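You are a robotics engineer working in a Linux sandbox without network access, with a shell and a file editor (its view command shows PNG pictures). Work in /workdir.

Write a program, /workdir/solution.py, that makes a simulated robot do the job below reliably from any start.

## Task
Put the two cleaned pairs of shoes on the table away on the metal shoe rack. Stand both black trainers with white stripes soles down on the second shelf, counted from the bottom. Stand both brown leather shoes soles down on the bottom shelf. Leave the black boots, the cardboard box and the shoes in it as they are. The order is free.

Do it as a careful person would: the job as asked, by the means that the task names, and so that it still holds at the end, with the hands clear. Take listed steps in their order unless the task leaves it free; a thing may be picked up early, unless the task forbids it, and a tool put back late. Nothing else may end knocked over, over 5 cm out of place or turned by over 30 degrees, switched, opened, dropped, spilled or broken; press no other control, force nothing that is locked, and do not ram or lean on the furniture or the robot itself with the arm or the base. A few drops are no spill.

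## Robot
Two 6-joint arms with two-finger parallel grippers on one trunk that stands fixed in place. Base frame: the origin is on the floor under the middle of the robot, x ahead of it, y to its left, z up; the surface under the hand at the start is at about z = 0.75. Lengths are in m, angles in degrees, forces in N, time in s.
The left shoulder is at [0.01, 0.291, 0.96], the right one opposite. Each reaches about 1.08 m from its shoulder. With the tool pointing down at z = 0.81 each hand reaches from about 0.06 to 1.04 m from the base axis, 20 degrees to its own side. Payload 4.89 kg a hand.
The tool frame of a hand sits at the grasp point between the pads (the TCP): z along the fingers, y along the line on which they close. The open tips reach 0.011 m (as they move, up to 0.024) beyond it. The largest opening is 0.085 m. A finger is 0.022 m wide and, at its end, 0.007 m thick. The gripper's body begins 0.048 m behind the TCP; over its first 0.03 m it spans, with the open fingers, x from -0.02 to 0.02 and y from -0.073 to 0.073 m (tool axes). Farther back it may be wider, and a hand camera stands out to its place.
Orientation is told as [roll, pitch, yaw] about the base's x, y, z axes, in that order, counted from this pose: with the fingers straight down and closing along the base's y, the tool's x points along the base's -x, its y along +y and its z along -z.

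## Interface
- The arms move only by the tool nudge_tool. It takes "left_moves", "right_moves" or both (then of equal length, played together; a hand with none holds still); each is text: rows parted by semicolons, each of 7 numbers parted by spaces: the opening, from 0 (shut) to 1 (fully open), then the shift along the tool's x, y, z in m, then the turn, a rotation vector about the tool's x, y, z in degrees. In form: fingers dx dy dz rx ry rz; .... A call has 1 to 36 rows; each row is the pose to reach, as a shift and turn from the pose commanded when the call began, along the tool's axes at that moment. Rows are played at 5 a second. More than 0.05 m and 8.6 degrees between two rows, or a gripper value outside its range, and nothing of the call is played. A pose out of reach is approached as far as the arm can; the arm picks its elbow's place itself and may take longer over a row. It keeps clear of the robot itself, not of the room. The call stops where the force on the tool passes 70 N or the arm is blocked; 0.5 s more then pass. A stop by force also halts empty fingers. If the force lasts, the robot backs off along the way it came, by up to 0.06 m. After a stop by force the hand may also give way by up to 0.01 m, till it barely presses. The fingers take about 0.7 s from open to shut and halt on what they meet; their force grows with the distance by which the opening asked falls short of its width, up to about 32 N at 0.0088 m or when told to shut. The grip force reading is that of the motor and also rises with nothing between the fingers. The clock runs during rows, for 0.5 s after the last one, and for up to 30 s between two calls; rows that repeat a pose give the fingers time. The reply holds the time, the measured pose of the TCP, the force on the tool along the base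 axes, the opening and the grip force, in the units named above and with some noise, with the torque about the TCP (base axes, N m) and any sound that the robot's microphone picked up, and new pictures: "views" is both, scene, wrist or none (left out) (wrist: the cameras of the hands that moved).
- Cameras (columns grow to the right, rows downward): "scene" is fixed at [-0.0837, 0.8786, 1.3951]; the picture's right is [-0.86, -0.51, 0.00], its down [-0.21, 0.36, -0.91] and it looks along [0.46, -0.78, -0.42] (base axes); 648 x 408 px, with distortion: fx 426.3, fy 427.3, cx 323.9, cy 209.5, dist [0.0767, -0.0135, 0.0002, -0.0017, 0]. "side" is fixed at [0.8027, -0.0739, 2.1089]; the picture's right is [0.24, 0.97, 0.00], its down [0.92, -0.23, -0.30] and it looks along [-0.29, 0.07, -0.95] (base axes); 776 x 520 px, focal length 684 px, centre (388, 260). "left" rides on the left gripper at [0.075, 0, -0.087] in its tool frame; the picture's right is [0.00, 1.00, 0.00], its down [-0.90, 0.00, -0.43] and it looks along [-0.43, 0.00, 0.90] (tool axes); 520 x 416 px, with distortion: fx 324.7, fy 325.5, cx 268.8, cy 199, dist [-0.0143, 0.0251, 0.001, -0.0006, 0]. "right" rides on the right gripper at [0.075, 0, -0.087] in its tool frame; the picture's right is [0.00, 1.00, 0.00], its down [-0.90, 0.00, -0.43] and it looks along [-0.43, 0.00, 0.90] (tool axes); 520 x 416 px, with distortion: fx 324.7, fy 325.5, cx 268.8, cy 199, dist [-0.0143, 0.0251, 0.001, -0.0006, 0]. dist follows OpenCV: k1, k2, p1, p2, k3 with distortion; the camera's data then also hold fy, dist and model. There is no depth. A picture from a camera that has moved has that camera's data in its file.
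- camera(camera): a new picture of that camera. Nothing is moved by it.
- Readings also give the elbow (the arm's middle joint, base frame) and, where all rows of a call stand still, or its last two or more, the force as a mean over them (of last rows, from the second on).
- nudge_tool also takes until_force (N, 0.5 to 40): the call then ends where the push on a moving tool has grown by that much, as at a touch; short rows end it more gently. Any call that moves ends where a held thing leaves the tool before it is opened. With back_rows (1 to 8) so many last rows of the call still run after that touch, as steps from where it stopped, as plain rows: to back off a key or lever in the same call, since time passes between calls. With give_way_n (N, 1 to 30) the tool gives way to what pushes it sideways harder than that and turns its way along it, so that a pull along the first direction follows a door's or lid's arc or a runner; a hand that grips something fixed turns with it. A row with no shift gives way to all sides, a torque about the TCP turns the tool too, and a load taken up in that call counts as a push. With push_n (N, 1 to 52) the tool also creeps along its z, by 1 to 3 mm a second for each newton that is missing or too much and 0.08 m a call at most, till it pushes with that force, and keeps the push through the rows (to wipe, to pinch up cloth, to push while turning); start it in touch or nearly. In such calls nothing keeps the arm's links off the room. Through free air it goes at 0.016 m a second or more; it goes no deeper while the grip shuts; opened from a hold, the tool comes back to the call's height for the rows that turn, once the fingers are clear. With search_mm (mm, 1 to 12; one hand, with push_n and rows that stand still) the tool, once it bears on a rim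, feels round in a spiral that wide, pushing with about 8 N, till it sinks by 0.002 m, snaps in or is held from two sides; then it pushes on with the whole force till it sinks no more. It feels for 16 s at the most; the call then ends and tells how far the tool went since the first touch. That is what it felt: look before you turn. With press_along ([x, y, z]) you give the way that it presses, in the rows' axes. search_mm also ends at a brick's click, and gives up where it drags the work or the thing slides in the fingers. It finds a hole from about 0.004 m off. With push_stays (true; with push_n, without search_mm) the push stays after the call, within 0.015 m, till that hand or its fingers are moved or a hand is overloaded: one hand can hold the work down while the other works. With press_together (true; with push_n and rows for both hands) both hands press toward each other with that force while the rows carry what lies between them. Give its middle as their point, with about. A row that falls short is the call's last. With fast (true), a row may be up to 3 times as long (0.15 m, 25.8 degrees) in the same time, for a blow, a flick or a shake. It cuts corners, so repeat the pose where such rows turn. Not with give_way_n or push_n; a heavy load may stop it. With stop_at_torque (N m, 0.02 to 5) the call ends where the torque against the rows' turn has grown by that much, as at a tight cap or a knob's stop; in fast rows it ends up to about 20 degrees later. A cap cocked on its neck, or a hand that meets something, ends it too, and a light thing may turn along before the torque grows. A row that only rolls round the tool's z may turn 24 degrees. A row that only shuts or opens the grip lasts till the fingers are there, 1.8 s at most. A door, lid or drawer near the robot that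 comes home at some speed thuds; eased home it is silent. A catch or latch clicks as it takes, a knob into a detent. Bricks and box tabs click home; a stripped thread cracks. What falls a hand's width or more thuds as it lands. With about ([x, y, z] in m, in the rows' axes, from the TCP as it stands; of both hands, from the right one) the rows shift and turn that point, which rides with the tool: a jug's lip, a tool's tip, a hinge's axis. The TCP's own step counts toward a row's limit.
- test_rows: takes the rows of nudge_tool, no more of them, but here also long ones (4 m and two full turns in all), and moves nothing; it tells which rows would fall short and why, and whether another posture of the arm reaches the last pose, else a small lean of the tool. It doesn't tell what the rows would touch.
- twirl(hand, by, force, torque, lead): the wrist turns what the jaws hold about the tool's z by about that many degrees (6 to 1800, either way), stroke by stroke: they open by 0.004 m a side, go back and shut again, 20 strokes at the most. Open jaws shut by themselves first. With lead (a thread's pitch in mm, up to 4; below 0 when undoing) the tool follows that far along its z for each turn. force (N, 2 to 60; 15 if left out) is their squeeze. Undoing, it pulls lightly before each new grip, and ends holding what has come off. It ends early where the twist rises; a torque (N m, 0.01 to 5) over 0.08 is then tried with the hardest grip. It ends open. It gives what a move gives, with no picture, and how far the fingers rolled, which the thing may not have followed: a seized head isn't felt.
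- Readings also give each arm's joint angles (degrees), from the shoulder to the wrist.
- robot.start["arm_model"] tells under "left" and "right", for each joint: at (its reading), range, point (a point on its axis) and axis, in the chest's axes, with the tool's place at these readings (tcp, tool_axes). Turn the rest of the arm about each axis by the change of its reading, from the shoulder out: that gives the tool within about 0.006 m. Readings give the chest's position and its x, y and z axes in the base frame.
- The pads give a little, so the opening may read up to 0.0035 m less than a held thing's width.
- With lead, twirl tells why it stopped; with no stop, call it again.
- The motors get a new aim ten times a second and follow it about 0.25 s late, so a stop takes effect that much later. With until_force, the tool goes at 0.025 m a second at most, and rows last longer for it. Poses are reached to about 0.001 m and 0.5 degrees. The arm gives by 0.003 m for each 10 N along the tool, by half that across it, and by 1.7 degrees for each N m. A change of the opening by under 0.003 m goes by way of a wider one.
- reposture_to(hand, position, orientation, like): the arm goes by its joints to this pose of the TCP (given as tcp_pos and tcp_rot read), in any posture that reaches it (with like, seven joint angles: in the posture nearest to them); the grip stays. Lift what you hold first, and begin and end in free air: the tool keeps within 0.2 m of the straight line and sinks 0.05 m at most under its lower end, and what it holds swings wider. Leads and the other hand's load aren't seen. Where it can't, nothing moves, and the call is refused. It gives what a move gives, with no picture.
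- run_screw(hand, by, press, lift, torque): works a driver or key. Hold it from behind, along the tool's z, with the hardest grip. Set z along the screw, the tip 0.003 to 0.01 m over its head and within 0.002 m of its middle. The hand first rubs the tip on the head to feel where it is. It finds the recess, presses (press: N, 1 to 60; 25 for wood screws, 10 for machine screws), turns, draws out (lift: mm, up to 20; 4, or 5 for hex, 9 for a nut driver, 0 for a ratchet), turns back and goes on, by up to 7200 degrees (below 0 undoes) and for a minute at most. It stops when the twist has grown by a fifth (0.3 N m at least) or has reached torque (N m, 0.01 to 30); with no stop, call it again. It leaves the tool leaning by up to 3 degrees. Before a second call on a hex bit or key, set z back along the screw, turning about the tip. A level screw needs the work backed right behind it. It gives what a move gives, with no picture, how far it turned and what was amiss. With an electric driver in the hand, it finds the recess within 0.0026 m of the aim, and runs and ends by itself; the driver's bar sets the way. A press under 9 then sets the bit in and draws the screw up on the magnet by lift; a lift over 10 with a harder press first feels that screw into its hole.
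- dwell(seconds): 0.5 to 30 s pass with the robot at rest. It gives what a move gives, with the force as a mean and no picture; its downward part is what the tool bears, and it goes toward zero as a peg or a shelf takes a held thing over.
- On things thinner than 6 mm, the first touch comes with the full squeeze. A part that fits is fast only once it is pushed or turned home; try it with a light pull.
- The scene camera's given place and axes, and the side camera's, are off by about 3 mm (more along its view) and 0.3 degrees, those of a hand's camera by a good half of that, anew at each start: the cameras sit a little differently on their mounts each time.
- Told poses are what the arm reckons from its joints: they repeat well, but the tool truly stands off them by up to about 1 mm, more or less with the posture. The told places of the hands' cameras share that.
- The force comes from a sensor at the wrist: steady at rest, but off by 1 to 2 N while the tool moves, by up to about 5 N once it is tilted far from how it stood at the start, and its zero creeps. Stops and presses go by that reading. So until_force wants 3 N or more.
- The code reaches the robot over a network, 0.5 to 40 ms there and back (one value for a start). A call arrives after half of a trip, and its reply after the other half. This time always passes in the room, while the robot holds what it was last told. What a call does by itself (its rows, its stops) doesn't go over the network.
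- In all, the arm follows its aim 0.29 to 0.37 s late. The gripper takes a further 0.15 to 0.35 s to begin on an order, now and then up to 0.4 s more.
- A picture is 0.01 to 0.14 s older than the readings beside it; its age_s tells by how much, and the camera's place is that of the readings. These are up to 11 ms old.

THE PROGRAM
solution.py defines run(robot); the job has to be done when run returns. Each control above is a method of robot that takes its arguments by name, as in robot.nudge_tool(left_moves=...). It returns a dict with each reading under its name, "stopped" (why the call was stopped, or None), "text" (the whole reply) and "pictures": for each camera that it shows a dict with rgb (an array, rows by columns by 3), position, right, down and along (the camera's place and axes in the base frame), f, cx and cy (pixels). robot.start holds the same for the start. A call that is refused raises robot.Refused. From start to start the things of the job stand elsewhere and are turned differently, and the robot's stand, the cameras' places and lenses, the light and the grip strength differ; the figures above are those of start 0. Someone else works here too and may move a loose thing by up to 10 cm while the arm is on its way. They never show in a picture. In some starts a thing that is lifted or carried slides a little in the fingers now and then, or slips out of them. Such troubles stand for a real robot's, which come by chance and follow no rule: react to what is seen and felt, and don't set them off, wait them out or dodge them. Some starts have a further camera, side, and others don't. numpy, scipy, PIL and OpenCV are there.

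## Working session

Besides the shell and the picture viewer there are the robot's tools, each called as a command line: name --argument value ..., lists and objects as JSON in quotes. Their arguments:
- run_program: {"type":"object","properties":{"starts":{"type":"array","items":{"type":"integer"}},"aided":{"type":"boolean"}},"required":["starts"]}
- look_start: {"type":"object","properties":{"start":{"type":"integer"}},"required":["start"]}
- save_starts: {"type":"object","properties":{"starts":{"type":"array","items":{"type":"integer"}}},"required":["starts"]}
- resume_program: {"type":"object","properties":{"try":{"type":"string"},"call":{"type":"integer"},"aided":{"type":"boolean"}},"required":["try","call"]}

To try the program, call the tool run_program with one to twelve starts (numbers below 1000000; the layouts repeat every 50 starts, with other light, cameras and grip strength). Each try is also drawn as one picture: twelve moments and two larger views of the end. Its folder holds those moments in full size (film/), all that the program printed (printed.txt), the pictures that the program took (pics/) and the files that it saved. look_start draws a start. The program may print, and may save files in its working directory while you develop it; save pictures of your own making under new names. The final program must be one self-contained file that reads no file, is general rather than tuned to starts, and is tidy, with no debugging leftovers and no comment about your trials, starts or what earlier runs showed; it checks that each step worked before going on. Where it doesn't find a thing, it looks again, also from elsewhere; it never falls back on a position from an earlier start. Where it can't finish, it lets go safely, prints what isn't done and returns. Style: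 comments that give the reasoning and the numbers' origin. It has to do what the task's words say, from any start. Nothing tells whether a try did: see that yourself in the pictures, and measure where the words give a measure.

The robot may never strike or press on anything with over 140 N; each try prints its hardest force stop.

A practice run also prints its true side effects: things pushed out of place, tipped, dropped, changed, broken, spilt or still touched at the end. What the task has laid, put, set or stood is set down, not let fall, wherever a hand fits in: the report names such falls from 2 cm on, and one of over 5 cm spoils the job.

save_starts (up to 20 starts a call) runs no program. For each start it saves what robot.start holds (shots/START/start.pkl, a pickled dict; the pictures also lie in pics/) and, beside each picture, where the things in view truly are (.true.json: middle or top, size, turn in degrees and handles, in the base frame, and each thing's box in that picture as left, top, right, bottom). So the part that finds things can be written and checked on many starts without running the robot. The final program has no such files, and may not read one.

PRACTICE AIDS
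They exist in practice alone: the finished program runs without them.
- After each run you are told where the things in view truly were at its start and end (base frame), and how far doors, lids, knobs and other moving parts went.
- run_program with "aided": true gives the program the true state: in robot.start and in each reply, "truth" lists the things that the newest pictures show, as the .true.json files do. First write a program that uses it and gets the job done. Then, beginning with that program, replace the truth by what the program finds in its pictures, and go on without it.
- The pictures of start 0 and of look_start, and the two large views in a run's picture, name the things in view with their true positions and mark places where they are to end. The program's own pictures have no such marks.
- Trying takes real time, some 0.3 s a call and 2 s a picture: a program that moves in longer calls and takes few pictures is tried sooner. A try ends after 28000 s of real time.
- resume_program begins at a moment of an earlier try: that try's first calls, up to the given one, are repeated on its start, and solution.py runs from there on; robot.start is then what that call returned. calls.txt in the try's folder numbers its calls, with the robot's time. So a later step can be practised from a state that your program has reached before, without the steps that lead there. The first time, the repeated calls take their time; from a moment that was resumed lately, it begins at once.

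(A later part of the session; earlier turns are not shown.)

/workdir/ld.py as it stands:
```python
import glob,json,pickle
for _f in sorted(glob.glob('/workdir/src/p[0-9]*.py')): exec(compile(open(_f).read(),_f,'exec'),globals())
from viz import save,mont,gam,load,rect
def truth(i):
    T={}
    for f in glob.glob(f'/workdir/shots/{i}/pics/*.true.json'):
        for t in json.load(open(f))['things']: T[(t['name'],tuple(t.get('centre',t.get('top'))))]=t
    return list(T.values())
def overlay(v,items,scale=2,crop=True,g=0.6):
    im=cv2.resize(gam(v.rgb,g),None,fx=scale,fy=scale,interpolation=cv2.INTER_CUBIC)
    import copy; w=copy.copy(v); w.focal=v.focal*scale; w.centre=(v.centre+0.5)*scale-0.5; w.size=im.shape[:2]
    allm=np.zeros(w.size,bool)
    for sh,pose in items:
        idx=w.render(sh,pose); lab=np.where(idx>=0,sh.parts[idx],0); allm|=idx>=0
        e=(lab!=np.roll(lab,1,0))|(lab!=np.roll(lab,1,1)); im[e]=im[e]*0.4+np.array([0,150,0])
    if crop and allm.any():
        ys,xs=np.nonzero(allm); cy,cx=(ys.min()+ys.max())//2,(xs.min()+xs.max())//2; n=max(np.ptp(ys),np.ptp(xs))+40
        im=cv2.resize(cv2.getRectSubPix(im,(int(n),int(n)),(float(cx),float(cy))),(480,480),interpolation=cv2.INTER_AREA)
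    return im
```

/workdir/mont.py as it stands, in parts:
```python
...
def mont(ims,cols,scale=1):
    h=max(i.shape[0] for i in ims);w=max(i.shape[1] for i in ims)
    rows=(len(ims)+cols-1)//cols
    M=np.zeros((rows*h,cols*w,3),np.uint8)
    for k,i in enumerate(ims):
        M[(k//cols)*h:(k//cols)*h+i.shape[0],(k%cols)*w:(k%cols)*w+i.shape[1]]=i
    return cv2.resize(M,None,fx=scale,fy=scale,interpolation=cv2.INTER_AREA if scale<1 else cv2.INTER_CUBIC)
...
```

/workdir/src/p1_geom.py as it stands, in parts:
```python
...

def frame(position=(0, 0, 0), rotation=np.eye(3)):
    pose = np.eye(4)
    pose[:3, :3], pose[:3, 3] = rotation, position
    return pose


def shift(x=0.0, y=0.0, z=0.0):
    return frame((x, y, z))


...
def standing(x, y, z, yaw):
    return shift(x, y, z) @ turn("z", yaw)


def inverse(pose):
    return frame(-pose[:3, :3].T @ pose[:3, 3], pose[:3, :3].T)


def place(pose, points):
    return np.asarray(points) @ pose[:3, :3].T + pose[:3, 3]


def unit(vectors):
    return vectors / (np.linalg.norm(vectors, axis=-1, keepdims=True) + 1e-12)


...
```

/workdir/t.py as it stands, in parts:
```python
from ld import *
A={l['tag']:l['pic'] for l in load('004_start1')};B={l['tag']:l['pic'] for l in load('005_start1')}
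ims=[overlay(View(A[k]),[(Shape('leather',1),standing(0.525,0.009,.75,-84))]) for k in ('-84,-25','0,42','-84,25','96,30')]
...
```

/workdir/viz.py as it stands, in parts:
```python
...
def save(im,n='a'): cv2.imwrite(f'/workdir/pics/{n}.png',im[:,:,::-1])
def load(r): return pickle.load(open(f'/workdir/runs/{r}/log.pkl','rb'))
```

View /workdir/pics/a.png

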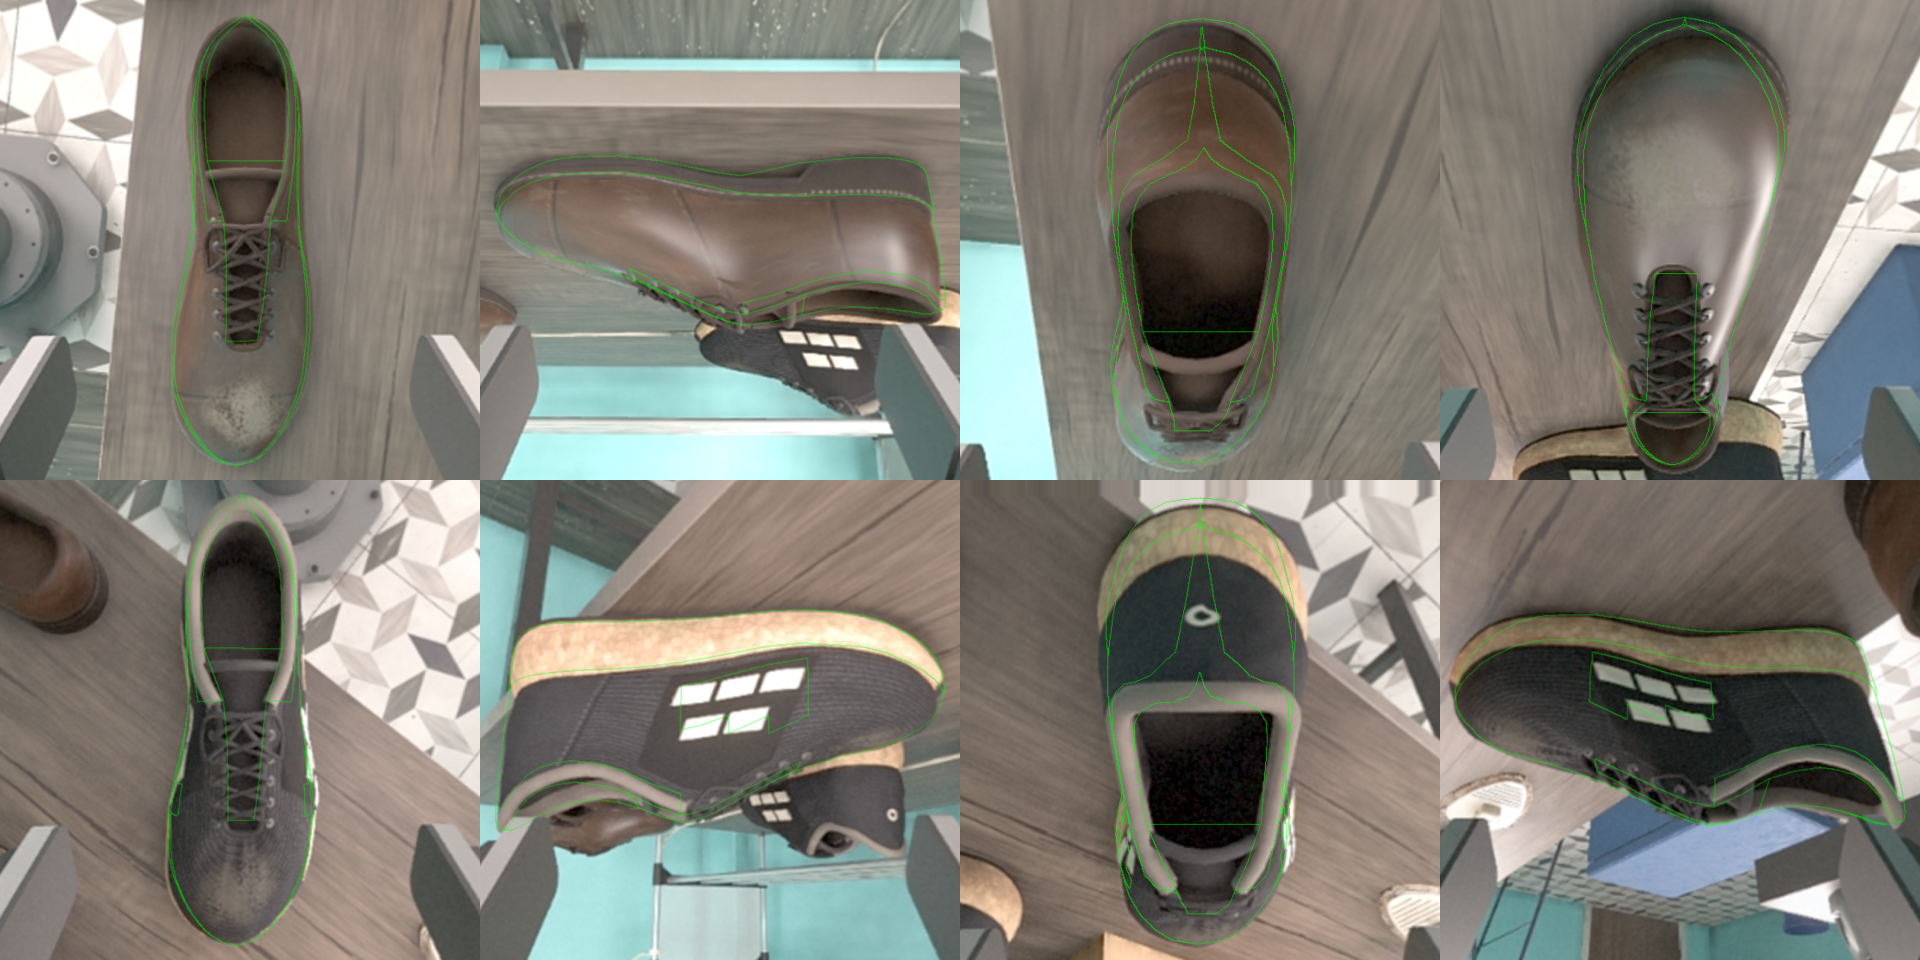

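```bash
cd /workdir; cat > src/p2_shape.py <<'E'
# --------------------------------------------------------------------------
# The two kinds of shoe
# --------------------------------------------------------------------------

# Cross-sections of a left shoe from heel to toe in mm, measured in close-up
# pictures. The shoe's frame lies under its middle, x toward the toe. Columns:
#   the sole:      x, centre line, half width, underside, upper edge
#   the top line:  x, centre line, half width of opening or lacing, height, rise of the tongue
SECTIONS = {
    "trainer": """
        -145   0   0   3  35 -133   0   0 121   0
        -142   0  15   2  35 -131   0   8 119   0
        -135   0  26   0  35 -126   0  15 113   0
        -123   0  35   0  34 -117   0  20 105   0
        -105   0  40   0  33 -103   0  23  98   0
         -85   0  41   0  32  -85   0  24  97   0
         -52   1  41   0  31  -52   0  22 104   5
         -26   2  42   0  28  -26   0  12 115   0
           0   2  47   0  25    0   0  10 104   0
          45   0  56   0  21   45   0   8  80   0
          80  -2  54   1  21   75  -1   0  70   0
         110  -3  44   6  25  100  -2   0  65   0
         130  -3  29  12  29  112  -3   0  61   0
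         141  -3  15  18  31  118  -3   0  59   0
         145  -3   0  20  31  120  -3   0  58   0""",
    "leather": """
        -133   3   0   0  25 -127   3   0  79   0
        -131   3  12   0  25 -125   3   8  78   0
        -125   3  22   0  25 -121   3  14  76   0
        -115   3  29   0  25 -113   3  19  73   0
        -100   3  33   0  24 -100   3  22  70   0
         -80   3  35   0  23  -80   3  23  69   0
         -52   3  35   3  21  -52   3  21  74   8
         -22   3  36   8  18  -22   2  12  82   0
           0   3  40   5  14    0   2  11  75   0
          47   0  47   0   9   47   1   9  53   0
          75  -2  46   0   9   70   0   0  46   0
         100  -3  39   2  10   90  -1   0  41   0
         120  -3  26   6  13  100  -2   0  38   0
         130  -3  13   8  15  105  -2   0  36   0
         133  -3   0   9  15  107  -2   0  35   0""",
}
TONGUE_ROW, LACES_ROW, VAMP_ROW = 6, 7, 9       # where the opening, the collar and the lacing end
COLLAR_THICKNESS = {"trainer": 0.010, "leather": 0.004}

BACKGROUND, UPPER, SOLE, COLLAR, INSIDE, LACING, TREAD = range(7)
# Which parts look lighter than which; parts of equal rank show no dependable edge between them.
TONE = {"trainer": np.array([0, 1, 2, 2, 1, 1, 1]),
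        "leather": np.array([0, 3, 3, 3, 1, 2, 3])}


class Shape:
    """Surface of one shoe as quads, each labelled with the part that it belongs to."""

    def __init__(self, kind, foot):
        self.kind, self.foot = kind, foot       # foot: +1 left, -1 right (the mirror image)
        table = np.array(SECTIONS[kind].split(), float).reshape(-1, 10) / 1000
        self.length, self.width, self.height = np.ptp(table[:, 0]), 2 * table[:, 2].max(), table[:, 8].max()
        rows = np.arange(0, len(table) - 0.9, 0.5)
        columns = PchipInterpolator(np.arange(len(table)), table)(rows).T[:, :, None]
        x, centre, half, under, welt, top_x, top_centre, mouth, top, tongue = columns

        # Half a section: across the tread, up the sole, up the upper along a
        # superellipse, then a lid over the opening, which looks dark from all sides.
        collar = COLLAR_THICKNESS[kind] / (top - welt)
        rise = np.hstack([np.array([0, 0.3, 0.6, 0.8, 1]) * (1 - collar), 1 - collar / 3, np.ones_like(top)])
        bulge = (1 - rise ** 2.4) ** (1 / 2.4)
        foot_x, foot_half = x * (1 - 0.003 / x.max()), half * 0.93      # the sole stands out by 3 mm
        xs = np.hstack([x, x, x, top_x + (foot_x - top_x) * bulge, top_x, top_x])
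        mid = np.hstack([centre, centre, centre, top_centre + (centre - top_centre) * bulge, top_centre, top_centre])
        out = np.hstack([0 * half, 0.97 * half, half, mouth + (foot_half - mouth) * bulge, mouth / 2, 0 * half])
        zs = np.hstack([under, under, welt, welt + rise * (top - welt), top + 0.75 * tongue, top + tongue])
        bands = np.array([TREAD, SOLE, SOLE] + [UPPER] * 4 + [COLLAR] * 2 + [INSIDE] * 2)
        one, other = (np.stack([xs, foot * (mid + side * out), zs], axis=-1) for side in (1, -1))
        grid = np.hstack([one, other[:, -2::-1]])
        self.quads = np.stack([grid[:-1, :-1], grid[:-1, 1:], grid[1:, 1:], grid[1:, :-1]], axis=2).reshape(-1, 4, 3)
        self.centres = self.quads.mean(axis=1)
        crossed = foot * np.cross(self.quads[:, 2] - self.quads[:, 0], self.quads[:, 3] - self.quads[:, 1])
        self.normals, self.areas = unit(crossed), np.linalg.norm(crossed, axis=1) / 2

        parts = np.tile(np.concatenate([bands, bands[::-1]]), len(rows) - 1)
        row = np.repeat(rows[:-1], 2 * len(bands))
        parts[(parts == COLLAR) & (row >= LACES_ROW)] = UPPER
        parts[(parts == INSIDE) & (row >= TONGUE_ROW)] = LACING
        parts[(parts == LACING) & (row >= VAMP_ROW)] = UPPER
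        self.parts = parts
        self.collar_offset = foot * table[TONGUE_ROW - 1, 6]        # of the opening's centre line


SHAPES = {(kind, foot): Shape(kind, foot) for kind in SECTIONS for foot in (1, -1)}


@dataclass(eq=False)
class Shoe:
    shape: Shape
    pose: np.ndarray
    match: float = 0.0      # share of its edges that the pictures bear out, 0 to 1

    @property
    def kind(self):
        return self.shape.kind

    @property
    def middle(self):
        return place(self.pose, (0, 0, self.shape.height / 2))


E
cat > src/p3_see.py <<'E'
# --------------------------------------------------------------------------
# Pictures, and fitting a shoe's edges to them
# --------------------------------------------------------------------------

def sample(image, pixels):
    """Image values at pixel positions of shape (rows, columns, 2); zero outside the image."""
    return cv2.remap(image, pixels.astype(np.float32), None, cv2.INTER_LINEAR)


class View:
    """A picture with its lens distortion taken out, and the place it was taken from."""

    def __init__(self, picture):
        fx, fy = picture["f"], picture.get("fy", picture["f"])
        self.focal, self.centre = np.array([fx, fy]), np.array([picture["cx"], picture["cy"]])
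        self.pose = frame(picture["position"], np.stack([picture[k] for k in ("right", "down", "along")], axis=1))
        self.eye = self.pose[:3, 3]
        self.size = picture["rgb"].shape[:2]
        lens = np.array([[fx, 0, picture["cx"]], [0, fy, picture["cy"]], [0, 0, 1]])
        maps = cv2.initUndistortRectifyMap(lens, np.array(picture.get("dist", np.zeros(5)), float), None,
                                           lens, self.size[::-1], cv2.CV_32FC1)
        self.rgb = cv2.remap(np.ascontiguousarray(picture["rgb"]), *maps, cv2.INTER_LINEAR,
                             borderMode=cv2.BORDER_REPLICATE)
        # Logarithms turn brightness and colour cast into mere offsets; the 10 keeps the
        # grain of the darkest pixels down. Channels: lightness, redness, yellowness.
        red, green, blue = cv2.split(np.log(cv2.GaussianBlur(self.rgb.astype(np.float32), (0, 0), 0.7) + 10))
        self.tones = cv2.merge([(red + green + blue) / 3, cv2.GaussianBlur(red - green, (0, 0), 0.8),
                                cv2.GaussianBlur(green - blue, (0, 0), 0.8)])
        self.clear = np.zeros(self.size, np.uint8)      # 1 where nothing known hides the scene
        self.clear[3:-3, 3:-3] = 1

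    def project(self, points):
        local = (points - self.eye) @ self.pose[:3, :3]
        depth = np.maximum(local[..., 2:], 1e-3)
        return local[..., :2] / depth * self.focal + self.centre, depth[..., 0]

    def back_project(self, pixels, depth):
        flat = (pixels - self.centre) / self.focal
        return place(self.pose, np.column_stack([flat, np.ones(len(flat))]) * depth[:, None])

    def hide(self, balls):
        """Blank out what the robot covers; balls are rows of x, y, z and radius."""
        pixels, depth = self.project(balls[:, :3])
        for pixel, z, radius in zip(pixels, depth, balls[:, 3]):
            if z > 1.5 * radius and np.abs(pixel).max() < 2000:
                cv2.circle(self.clear, tuple(int(v) for v in pixel), int(self.focal[0] * radius / z), 0, -1)

    def render(self, shape, pose):
        """Which quad of the shape shows at each pixel (-1: none), painted from back to front."""
        pixels, depth = self.project(place(pose, shape.quads))
        facing = np.einsum("ij,ij->i", shape.normals, place(inverse(pose), self.eye) - shape.centres) > 0
        shown = np.flatnonzero(facing & (depth.min(axis=1) > 0.02))
        index = np.full(self.size, -1, np.int32)
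        corners = np.round(pixels * 16).astype(np.int32)
        for i in shown[np.argsort(-depth[shown].mean(axis=1))]:
            cv2.fillConvexPoly(index, corners[i], int(i), shift=4)
        return index

    def clear_of(self, shoes, target):
        """The clear mask less those shoes that stand nearer than the target point."""
        clear = self.clear.copy()
        for shoe in shoes:
            if np.linalg.norm(shoe.middle - self.eye) < np.linalg.norm(target - self.eye):
                clear[self.render(shoe.shape, shoe.pose) >= 0] = 0
        return clear


def model_edges(view, shape, pose, clear):
    """Points on the outline and between parts: pixel, outward normal, sign of the step, quad."""
    index = view.render(shape, pose)
    tone = np.where(index >= 0, TONE[shape.kind][shape.parts[index]], 0).astype(np.uint8)
    found = [np.zeros((0, 6))]
    for rank in range(1, tone.max() + 1):
        for line in cv2.findContours((tone >= rank).astype(np.uint8), cv2.RETR_LIST, cv2.CHAIN_APPROX_NONE)[0]:
            line = line[:, 0]
            if len(line) < 20:
                continue
            tangent = unit(gaussian_filter1d(line.astype(float), 3, axis=0, order=1, mode="wrap"))
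            normal = np.column_stack([-tangent[:, 1], tangent[:, 0]])
            beyond = np.clip(np.round(line + 2 * normal).astype(int), 0, np.array(view.size[::-1]) - 1)
            beyond = tone[beyond[:, 1], beyond[:, 0]]
            # The background may be lighter or darker, so the outline has no sign.
            keep = (clear[line[:, 1], line[:, 0]] > 0) & (beyond == rank - 1)
            rows = np.column_stack([line, normal, np.full(len(line), rank > 1), index[line[:, 1], line[:, 0]]])
            found.append(rows[keep])
    found = np.vstack(found)
    found = found[::max(2, len(found) // 260)]
    return found[:, :2], found[:, 2:4], -found[:, 4], found[:, 5].astype(int)


def picture_edges(view, pixels, normals, signs, reach):
    """The five clearest steps across each model edge: their offsets in pixels and strengths (0 to 1)."""
    offsets = np.arange(-reach - 2, reach + 3)
    line = pixels[:, None] + offsets[:, None] * normals[:, None]
    sideways = 1.5 * np.column_stack([-normals[:, 1], normals[:, 0]])[:, None]
    profile = sum(sample(view.tones, line + k * sideways) for k in (-1, 0, 1)) / 3
    step = profile[:, 2:] - profile[:, :-2]
    size = np.where(signs[:, None] == 0, np.linalg.norm(step * (1, 2, 1.5), axis=2), signs[:, None] * step[..., 0])
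    before, here, after = size[:, :-2], size[:, 1:-1], size[:, 2:]
    peaks = np.where((here > before) & (here >= after) & (sample(view.clear, line[:, 2:-2]) > 0), here, 0)
    where = offsets[2:-2] + (before - after) / (2 * np.minimum(before - 2 * here + after, -1e-6))
    best = np.argsort(-peaks, axis=1)[:, :5]
    peaks = np.maximum(np.take_along_axis(peaks, best, 1), 0)
    # A step of 12 % counts half: wood grain stays below that, a shoe's edge lies above.
    return np.take_along_axis(where, best, 1), peaks ** 2 / (peaks ** 2 + 0.12 ** 2)


def edge_terms(views, clears, shoe, reach):
    """For all views: how each edge point moves with the pose, and the steps found near it, in m."""
    terms = []
    for view, clear in zip(views, clears):
        pixels, normals, signs, quads = model_edges(view, shoe.shape, shoe.pose, clear)
        if len(pixels) < 10:
            continue
        depth = view.project(place(shoe.pose, shoe.shape.centres[quads]))[1]
        points = view.back_project(pixels, depth)
        scale = depth / view.focal[0]
        slant = -np.sum(normals * (pixels - view.centre) / view.focal, axis=1)
        push = np.column_stack([normals, slant]) @ view.pose[:3, :3].T
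        where, strength = picture_edges(view, pixels, normals, signs, int(np.clip(reach / np.median(scale), 4, 45)))
        # An edge is good to 1.2 pixels, and to the 1.2 mm that the shape tables are good to.
        terms.append((np.hstack([push, np.cross(points - shoe.middle, push)]), where * scale[:, None], strength,
                      np.hypot(1.2 * scale, 0.0012)))
    return [np.concatenate(column) for column in zip(*terms)]


def agreement(moved, where, strength, blur):
    return strength * np.exp(-0.5 * ((where - moved[..., None]) / blur[:, None]) ** 2)


ON_LEVEL = np.array([1, 1, 0, 0, 0, 9.0])       # a shoe that stands may slide and turn;
IN_AIR = np.array([1, 1, 1, 9.0, 9.0, 9.0])     # 9 rad per m moves its ends as far as its middle


def fit_shoe(views, shoe, reach, freedom=ON_LEVEL, others=()):
    """Move the shoe by up to about reach so that its edges lie on those in the pictures."""
    clears = [view.clear_of(others, shoe.middle) for view in views]
    shoe = Shoe(shoe.shape, shoe.pose)
    random = np.random.default_rng(0)
    for spread in (reach / 2, reach / 5, 0.001):
        terms = edge_terms(views, clears, shoe, 2.5 * spread + 0.005)
        if not terms:
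            return shoe
        slope, where, strength, fine = terms
        slope = slope * freedom
        # Random tries get past the wrong edges; reweighted least squares then settles on the right ones.
        tries = np.vstack([np.zeros(6), random.normal(0, spread, (400 if spread > 0.001 else 0, 6))])
        blur = np.hypot(fine, spread / 3)
        scores = agreement(tries @ slope.T, where, strength, blur).max(axis=2).mean(axis=1)
        settled = []
        for move in tries[np.argsort(-scores)[:4]]:
            for width in np.geomspace(spread / 3, 0.0003, 8):
                blur = np.hypot(fine, width)
                pull = agreement(slope @ move, where, strength, blur)
                pull /= (pull.sum(axis=1, keepdims=True) + 0.3) * blur[:, None] ** 2
                # Neighbouring points err alike, so 20 of them count as one against the expected spread.
                normal = slope.T @ (slope * pull.sum(axis=1)[:, None]) + 20 * np.eye(6) / max(spread, 0.003) ** 2
                move = np.linalg.solve(normal, slope.T @ (pull * where).sum(axis=1))
            settled.append((agreement(slope @ move, where, strength, fine).max(axis=1).mean(), move * freedom))
        match, move = max(settled, key=lambda entry: entry[0])
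        about = frame(shoe.middle + move[:3], Rotation.from_rotvec(move[3:]).as_matrix())
        shoe = Shoe(shoe.shape, about @ shift(*-shoe.middle) @ shoe.pose, match)
    return shoe


E
cat > shapefit.py <<'E'
from ld import *
import sys,time
def fitshape(kind,pics,pose0,iters=8):
    T0=np.array(SECTIONS[kind].split(),float).reshape(-1,10); T=T0.copy()
    def mk(T):
        SECTIONS[kind]=' '.join(map(str,T.ravel())); return Shape(kind,1)
    views=[View(p) for p in pics]; base=[v.pose.copy() for v in views]
    for v in views:
        v.clear[235:,:165]=0; v.clear[235:,375:]=0
    free=np.ones(T.shape,bool); free[[0,-1],2]=False; free[0,7]=False; free[10:,7]=False; free[:,9]=False; free[6,9]=True
    free[3:-3,0]=False; free[[3,4,5,8,10,11,12,13],5]=False
    ij=np.argwhere(free); mount=np.zeros(6); pose=pose0.copy()
    # smoothness of change
    D=[]
    for c in range(10):
        for r in range(len(T)-1):
            a=np.zeros(T.shape);a[r,c]=1;a[r+1,c]=-1
            if free[r,c] and free[r+1,c]: D.append(a[free]*(3 if c in(1,6) else 0.7))
    D=np.array(D)
    for it in range(iters):
        sh=mk(T); dq=[]
        for i,j in ij:
            U=T.copy();U[i,j]+=0.2; dq.append((mk(U).quads-sh.quads)/0.2)
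        dq=np.array(dq); mk(T)
        A=[];b=[];W=[];ms=[]
        for v,B in zip(views,base):
            v.pose=B@frame(mount[:3],Rotation.from_rotvec(mount[3:]).as_matrix()); v.eye=v.pose[:3,3]
            px,n,s,q=model_edges(v,sh,pose,v.clear)
            cp,cd=v.project(place(pose,sh.quads[q])); w=1/(np.linalg.norm(cp-px[:,None],axis=2)+0.5)**2; w/=w.sum(1,keepdims=True)
            depth=(cd*w).sum(1); P=v.back_project(px,depth); sc=depth/v.focal[0]
            pc=np.column_stack([n,-np.sum(n*(px-v.centre)/v.focal,1)]); push=pc@v.pose[:3,:3].T
            Pc=place(inverse(v.pose),P)
            where,st=picture_edges(v,px,n,s,8); where=where*sc[:,None]
            sig=np.full(len(px),[0.003,0.0025,0.002,0.002,0.0015,0.0015,0.0012,0.0012,0.0012,0.0012][it])
            a=agreement(np.zeros(len(px)),where,st,sig); ms.append(a.max(1).mean()); a/=a.sum(1,keepdims=True)+0.3
            J=np.einsum('pnkc,nk,nc->np',dq[:,q],w,push@pose[:3,:3])
            A.append(np.hstack([J,-pc/1000,-np.cross(Pc,pc)/300])); W.append(a.sum(1)); b.append((a*where).sum(1)/(a.sum(1)+1e-9))
        A=np.vstack(A)*1000;b=np.concatenate(b)*1000;W=np.concatenate(W)
        n=len(ij); H=A.T@(A*W[:,None]); g=A.T@(W*b)
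        Pr=np.zeros_like(H); Pr[:n,:n]=0.6*np.eye(n)+2*D.T@D; Pr[n:,n:]=np.eye(6)*8
        cur=np.concatenate([(T-T0)[free],mount[:3]*1000,mount[3:]*300])
        d=np.linalg.solve(H+Pr,g-Pr@cur); T[free]+=d[:n]; mount+=np.r_[d[n:n+3]/1000,d[n+3:]/300]
        T[:,3]=np.maximum(T[:,3],0)
        print(it,np.mean(ms).round(3),(mount[:3]*1000).round(1),np.degrees(mount[3:]).round(2))
    T=T.round(); txt='\n'+'\n'.join('        '+''.join(f'{int(x):{w}d}' for x,w in zip(r,(4,4,4,4,4,6,4,4,4,4))) for r in T)
    print(txt); SECTIONS[kind]=txt
    return Shape(kind,1),views,txt
A=load('004_start1')[:18];B=load('005_start1')[:18]
ims=[];src=open('src/p2_shape.py').read()
for kind,L,pose,show in (('leather',A,standing(0.525,0.009,.75,-84),('-84,-25','0,42','-84,25','96,30')),('trainer',B,standing(0.53,0.296,.75,38),('38,-25','-52,45','38,25','128,30'))):
    old=SECTIONS[kind]
    sh,views,txt=fitshape(kind,[l['pic'] for l in L],pose,10)
    src=src.replace(old,txt)
    tags=[l['tag'] for l in L]
    ims+=[overlay(views[tags.index(k)],[(sh,pose)]) for k in show]
open('p2_fitted.py','w').write(src)
save(mont(ims,4))
E
time python3 shapefit.py
```

```text
0 0.672 [ 0.4  0.1 -0.1] [ 0.02 -0.1  -0.02]
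1 0.674 [ 0.5  0.1 -0.1] [ 0.03 -0.15 -0.03]
2 0.649 [0.5 0.1 0. ] [ 0.03 -0.16 -0.03]
3 0.667 [ 0.5  0.  -0. ] [ 0.03 -0.15 -0.  ]
4 0.613 [ 0.3 -0.   0.1] [ 0.02 -0.13  0.01]
5 0.62 [0.3 0.1 0.1] [ 0.03 -0.12  0.01]
6 0.573 [0.3 0.1 0.2] [ 0.04 -0.11  0.01]
7 0.575 [0.3 0.2 0.2] [ 0.06 -0.12  0.01]
8 0.579 [0.3 0.2 0.2] [ 0.06 -0.12  0.01]
9 0.58 [0.3 0.2 0.2] [ 0.06 -0.12  0.02]

        -132   2   0   1  25  -128   2   0  81   0
        -130   2  11   1  25  -126   2   9  80   0
        -125   2  22   1  25  -122   2  15  79   0
        -115   2  30   0  25  -113   1  19  75   0
        -100   3  35   0  24  -100   1  21  71   0
         -80   4  36   0  23   -80   1  23  72   0
         -52   4  36   1  21   -50   1  20  78   6
         -22   5  35   6  18   -20   1   9  83   0
           0   5  38   4  16     0   2  11  77   0
          47   1  46   0  13    47   1  11  57   0
          75  -2  45   0  14    70   0   0  53   0
         100  -4  39   5  15    90  -1   0  47   0
         118  -6  26   9  17   100  -2   0  42   0
         129  -6  13  10  18   105  -2   0  40   0
         131  -6   0  11  17   108  -2   0  38   0
0 0.703 [-0.4  0.7 -0.3] [0.08 0.12 0.02]
1 0.723 [-0.4  0.5 -0.2] [0.05 0.14 0.08]
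2 0.695 [-0.4  0.2 -0.1] [-0.    0.16  0.11]
3 0.706 [-0.4 -0.1 -0. ] [-0.05  0.16  0.12]
4 0.632 [-0.4 -0.4  0.1] [-0.09  0.15  0.1 ]
5 0.64 [-0.3 -0.6  0. ] [-0.12  0.15  0.08]
6 0.576 [-0.3 -0.8  0. ] [-0.15  0.15  0.04]
7 0.585 [-0.3 -0.9  0.1] [-0.16  0.14  0.04]
8 0.59 [-0.2 -0.9  0. ] [-0.16  0.13  0.02]
9 0.597 [-0.2 -1.   0.1] [-0.16  0.12  0.02]

        -143   1   0   6  41  -130   1   0 124   0
        -139   1  13   5  41  -129   1   8 122   0
        -135   1  26   3  42  -126   1  14 116   0
        -123   1  38   2  41  -117   1  21 107   0
        -105   1  43   0  39  -103   1  24  98   0
         -85   1  44   0  38   -85   1  23  98   0
         -52   3  41   0  34   -51   1  22 105   5
         -26   5  40   0  31   -27   1  11 113   0
           0   5  44   0  29     0   1  11 103   0
          45   2  55   0  25    43   0   9  80   0
          80  -2  55   1  26    75  -1   0  72   0
         110  -4  47   5  28   100  -2   0  66   0
         129  -6  30  11  31   112  -3   0  61   0
         141  -6  16  17  30   118  -3   0  57   0
         146  -6   0  19  30   118  -3   0  56   0
real	0m11.715s
user	0m10.326s
sys	0m0.824s
```

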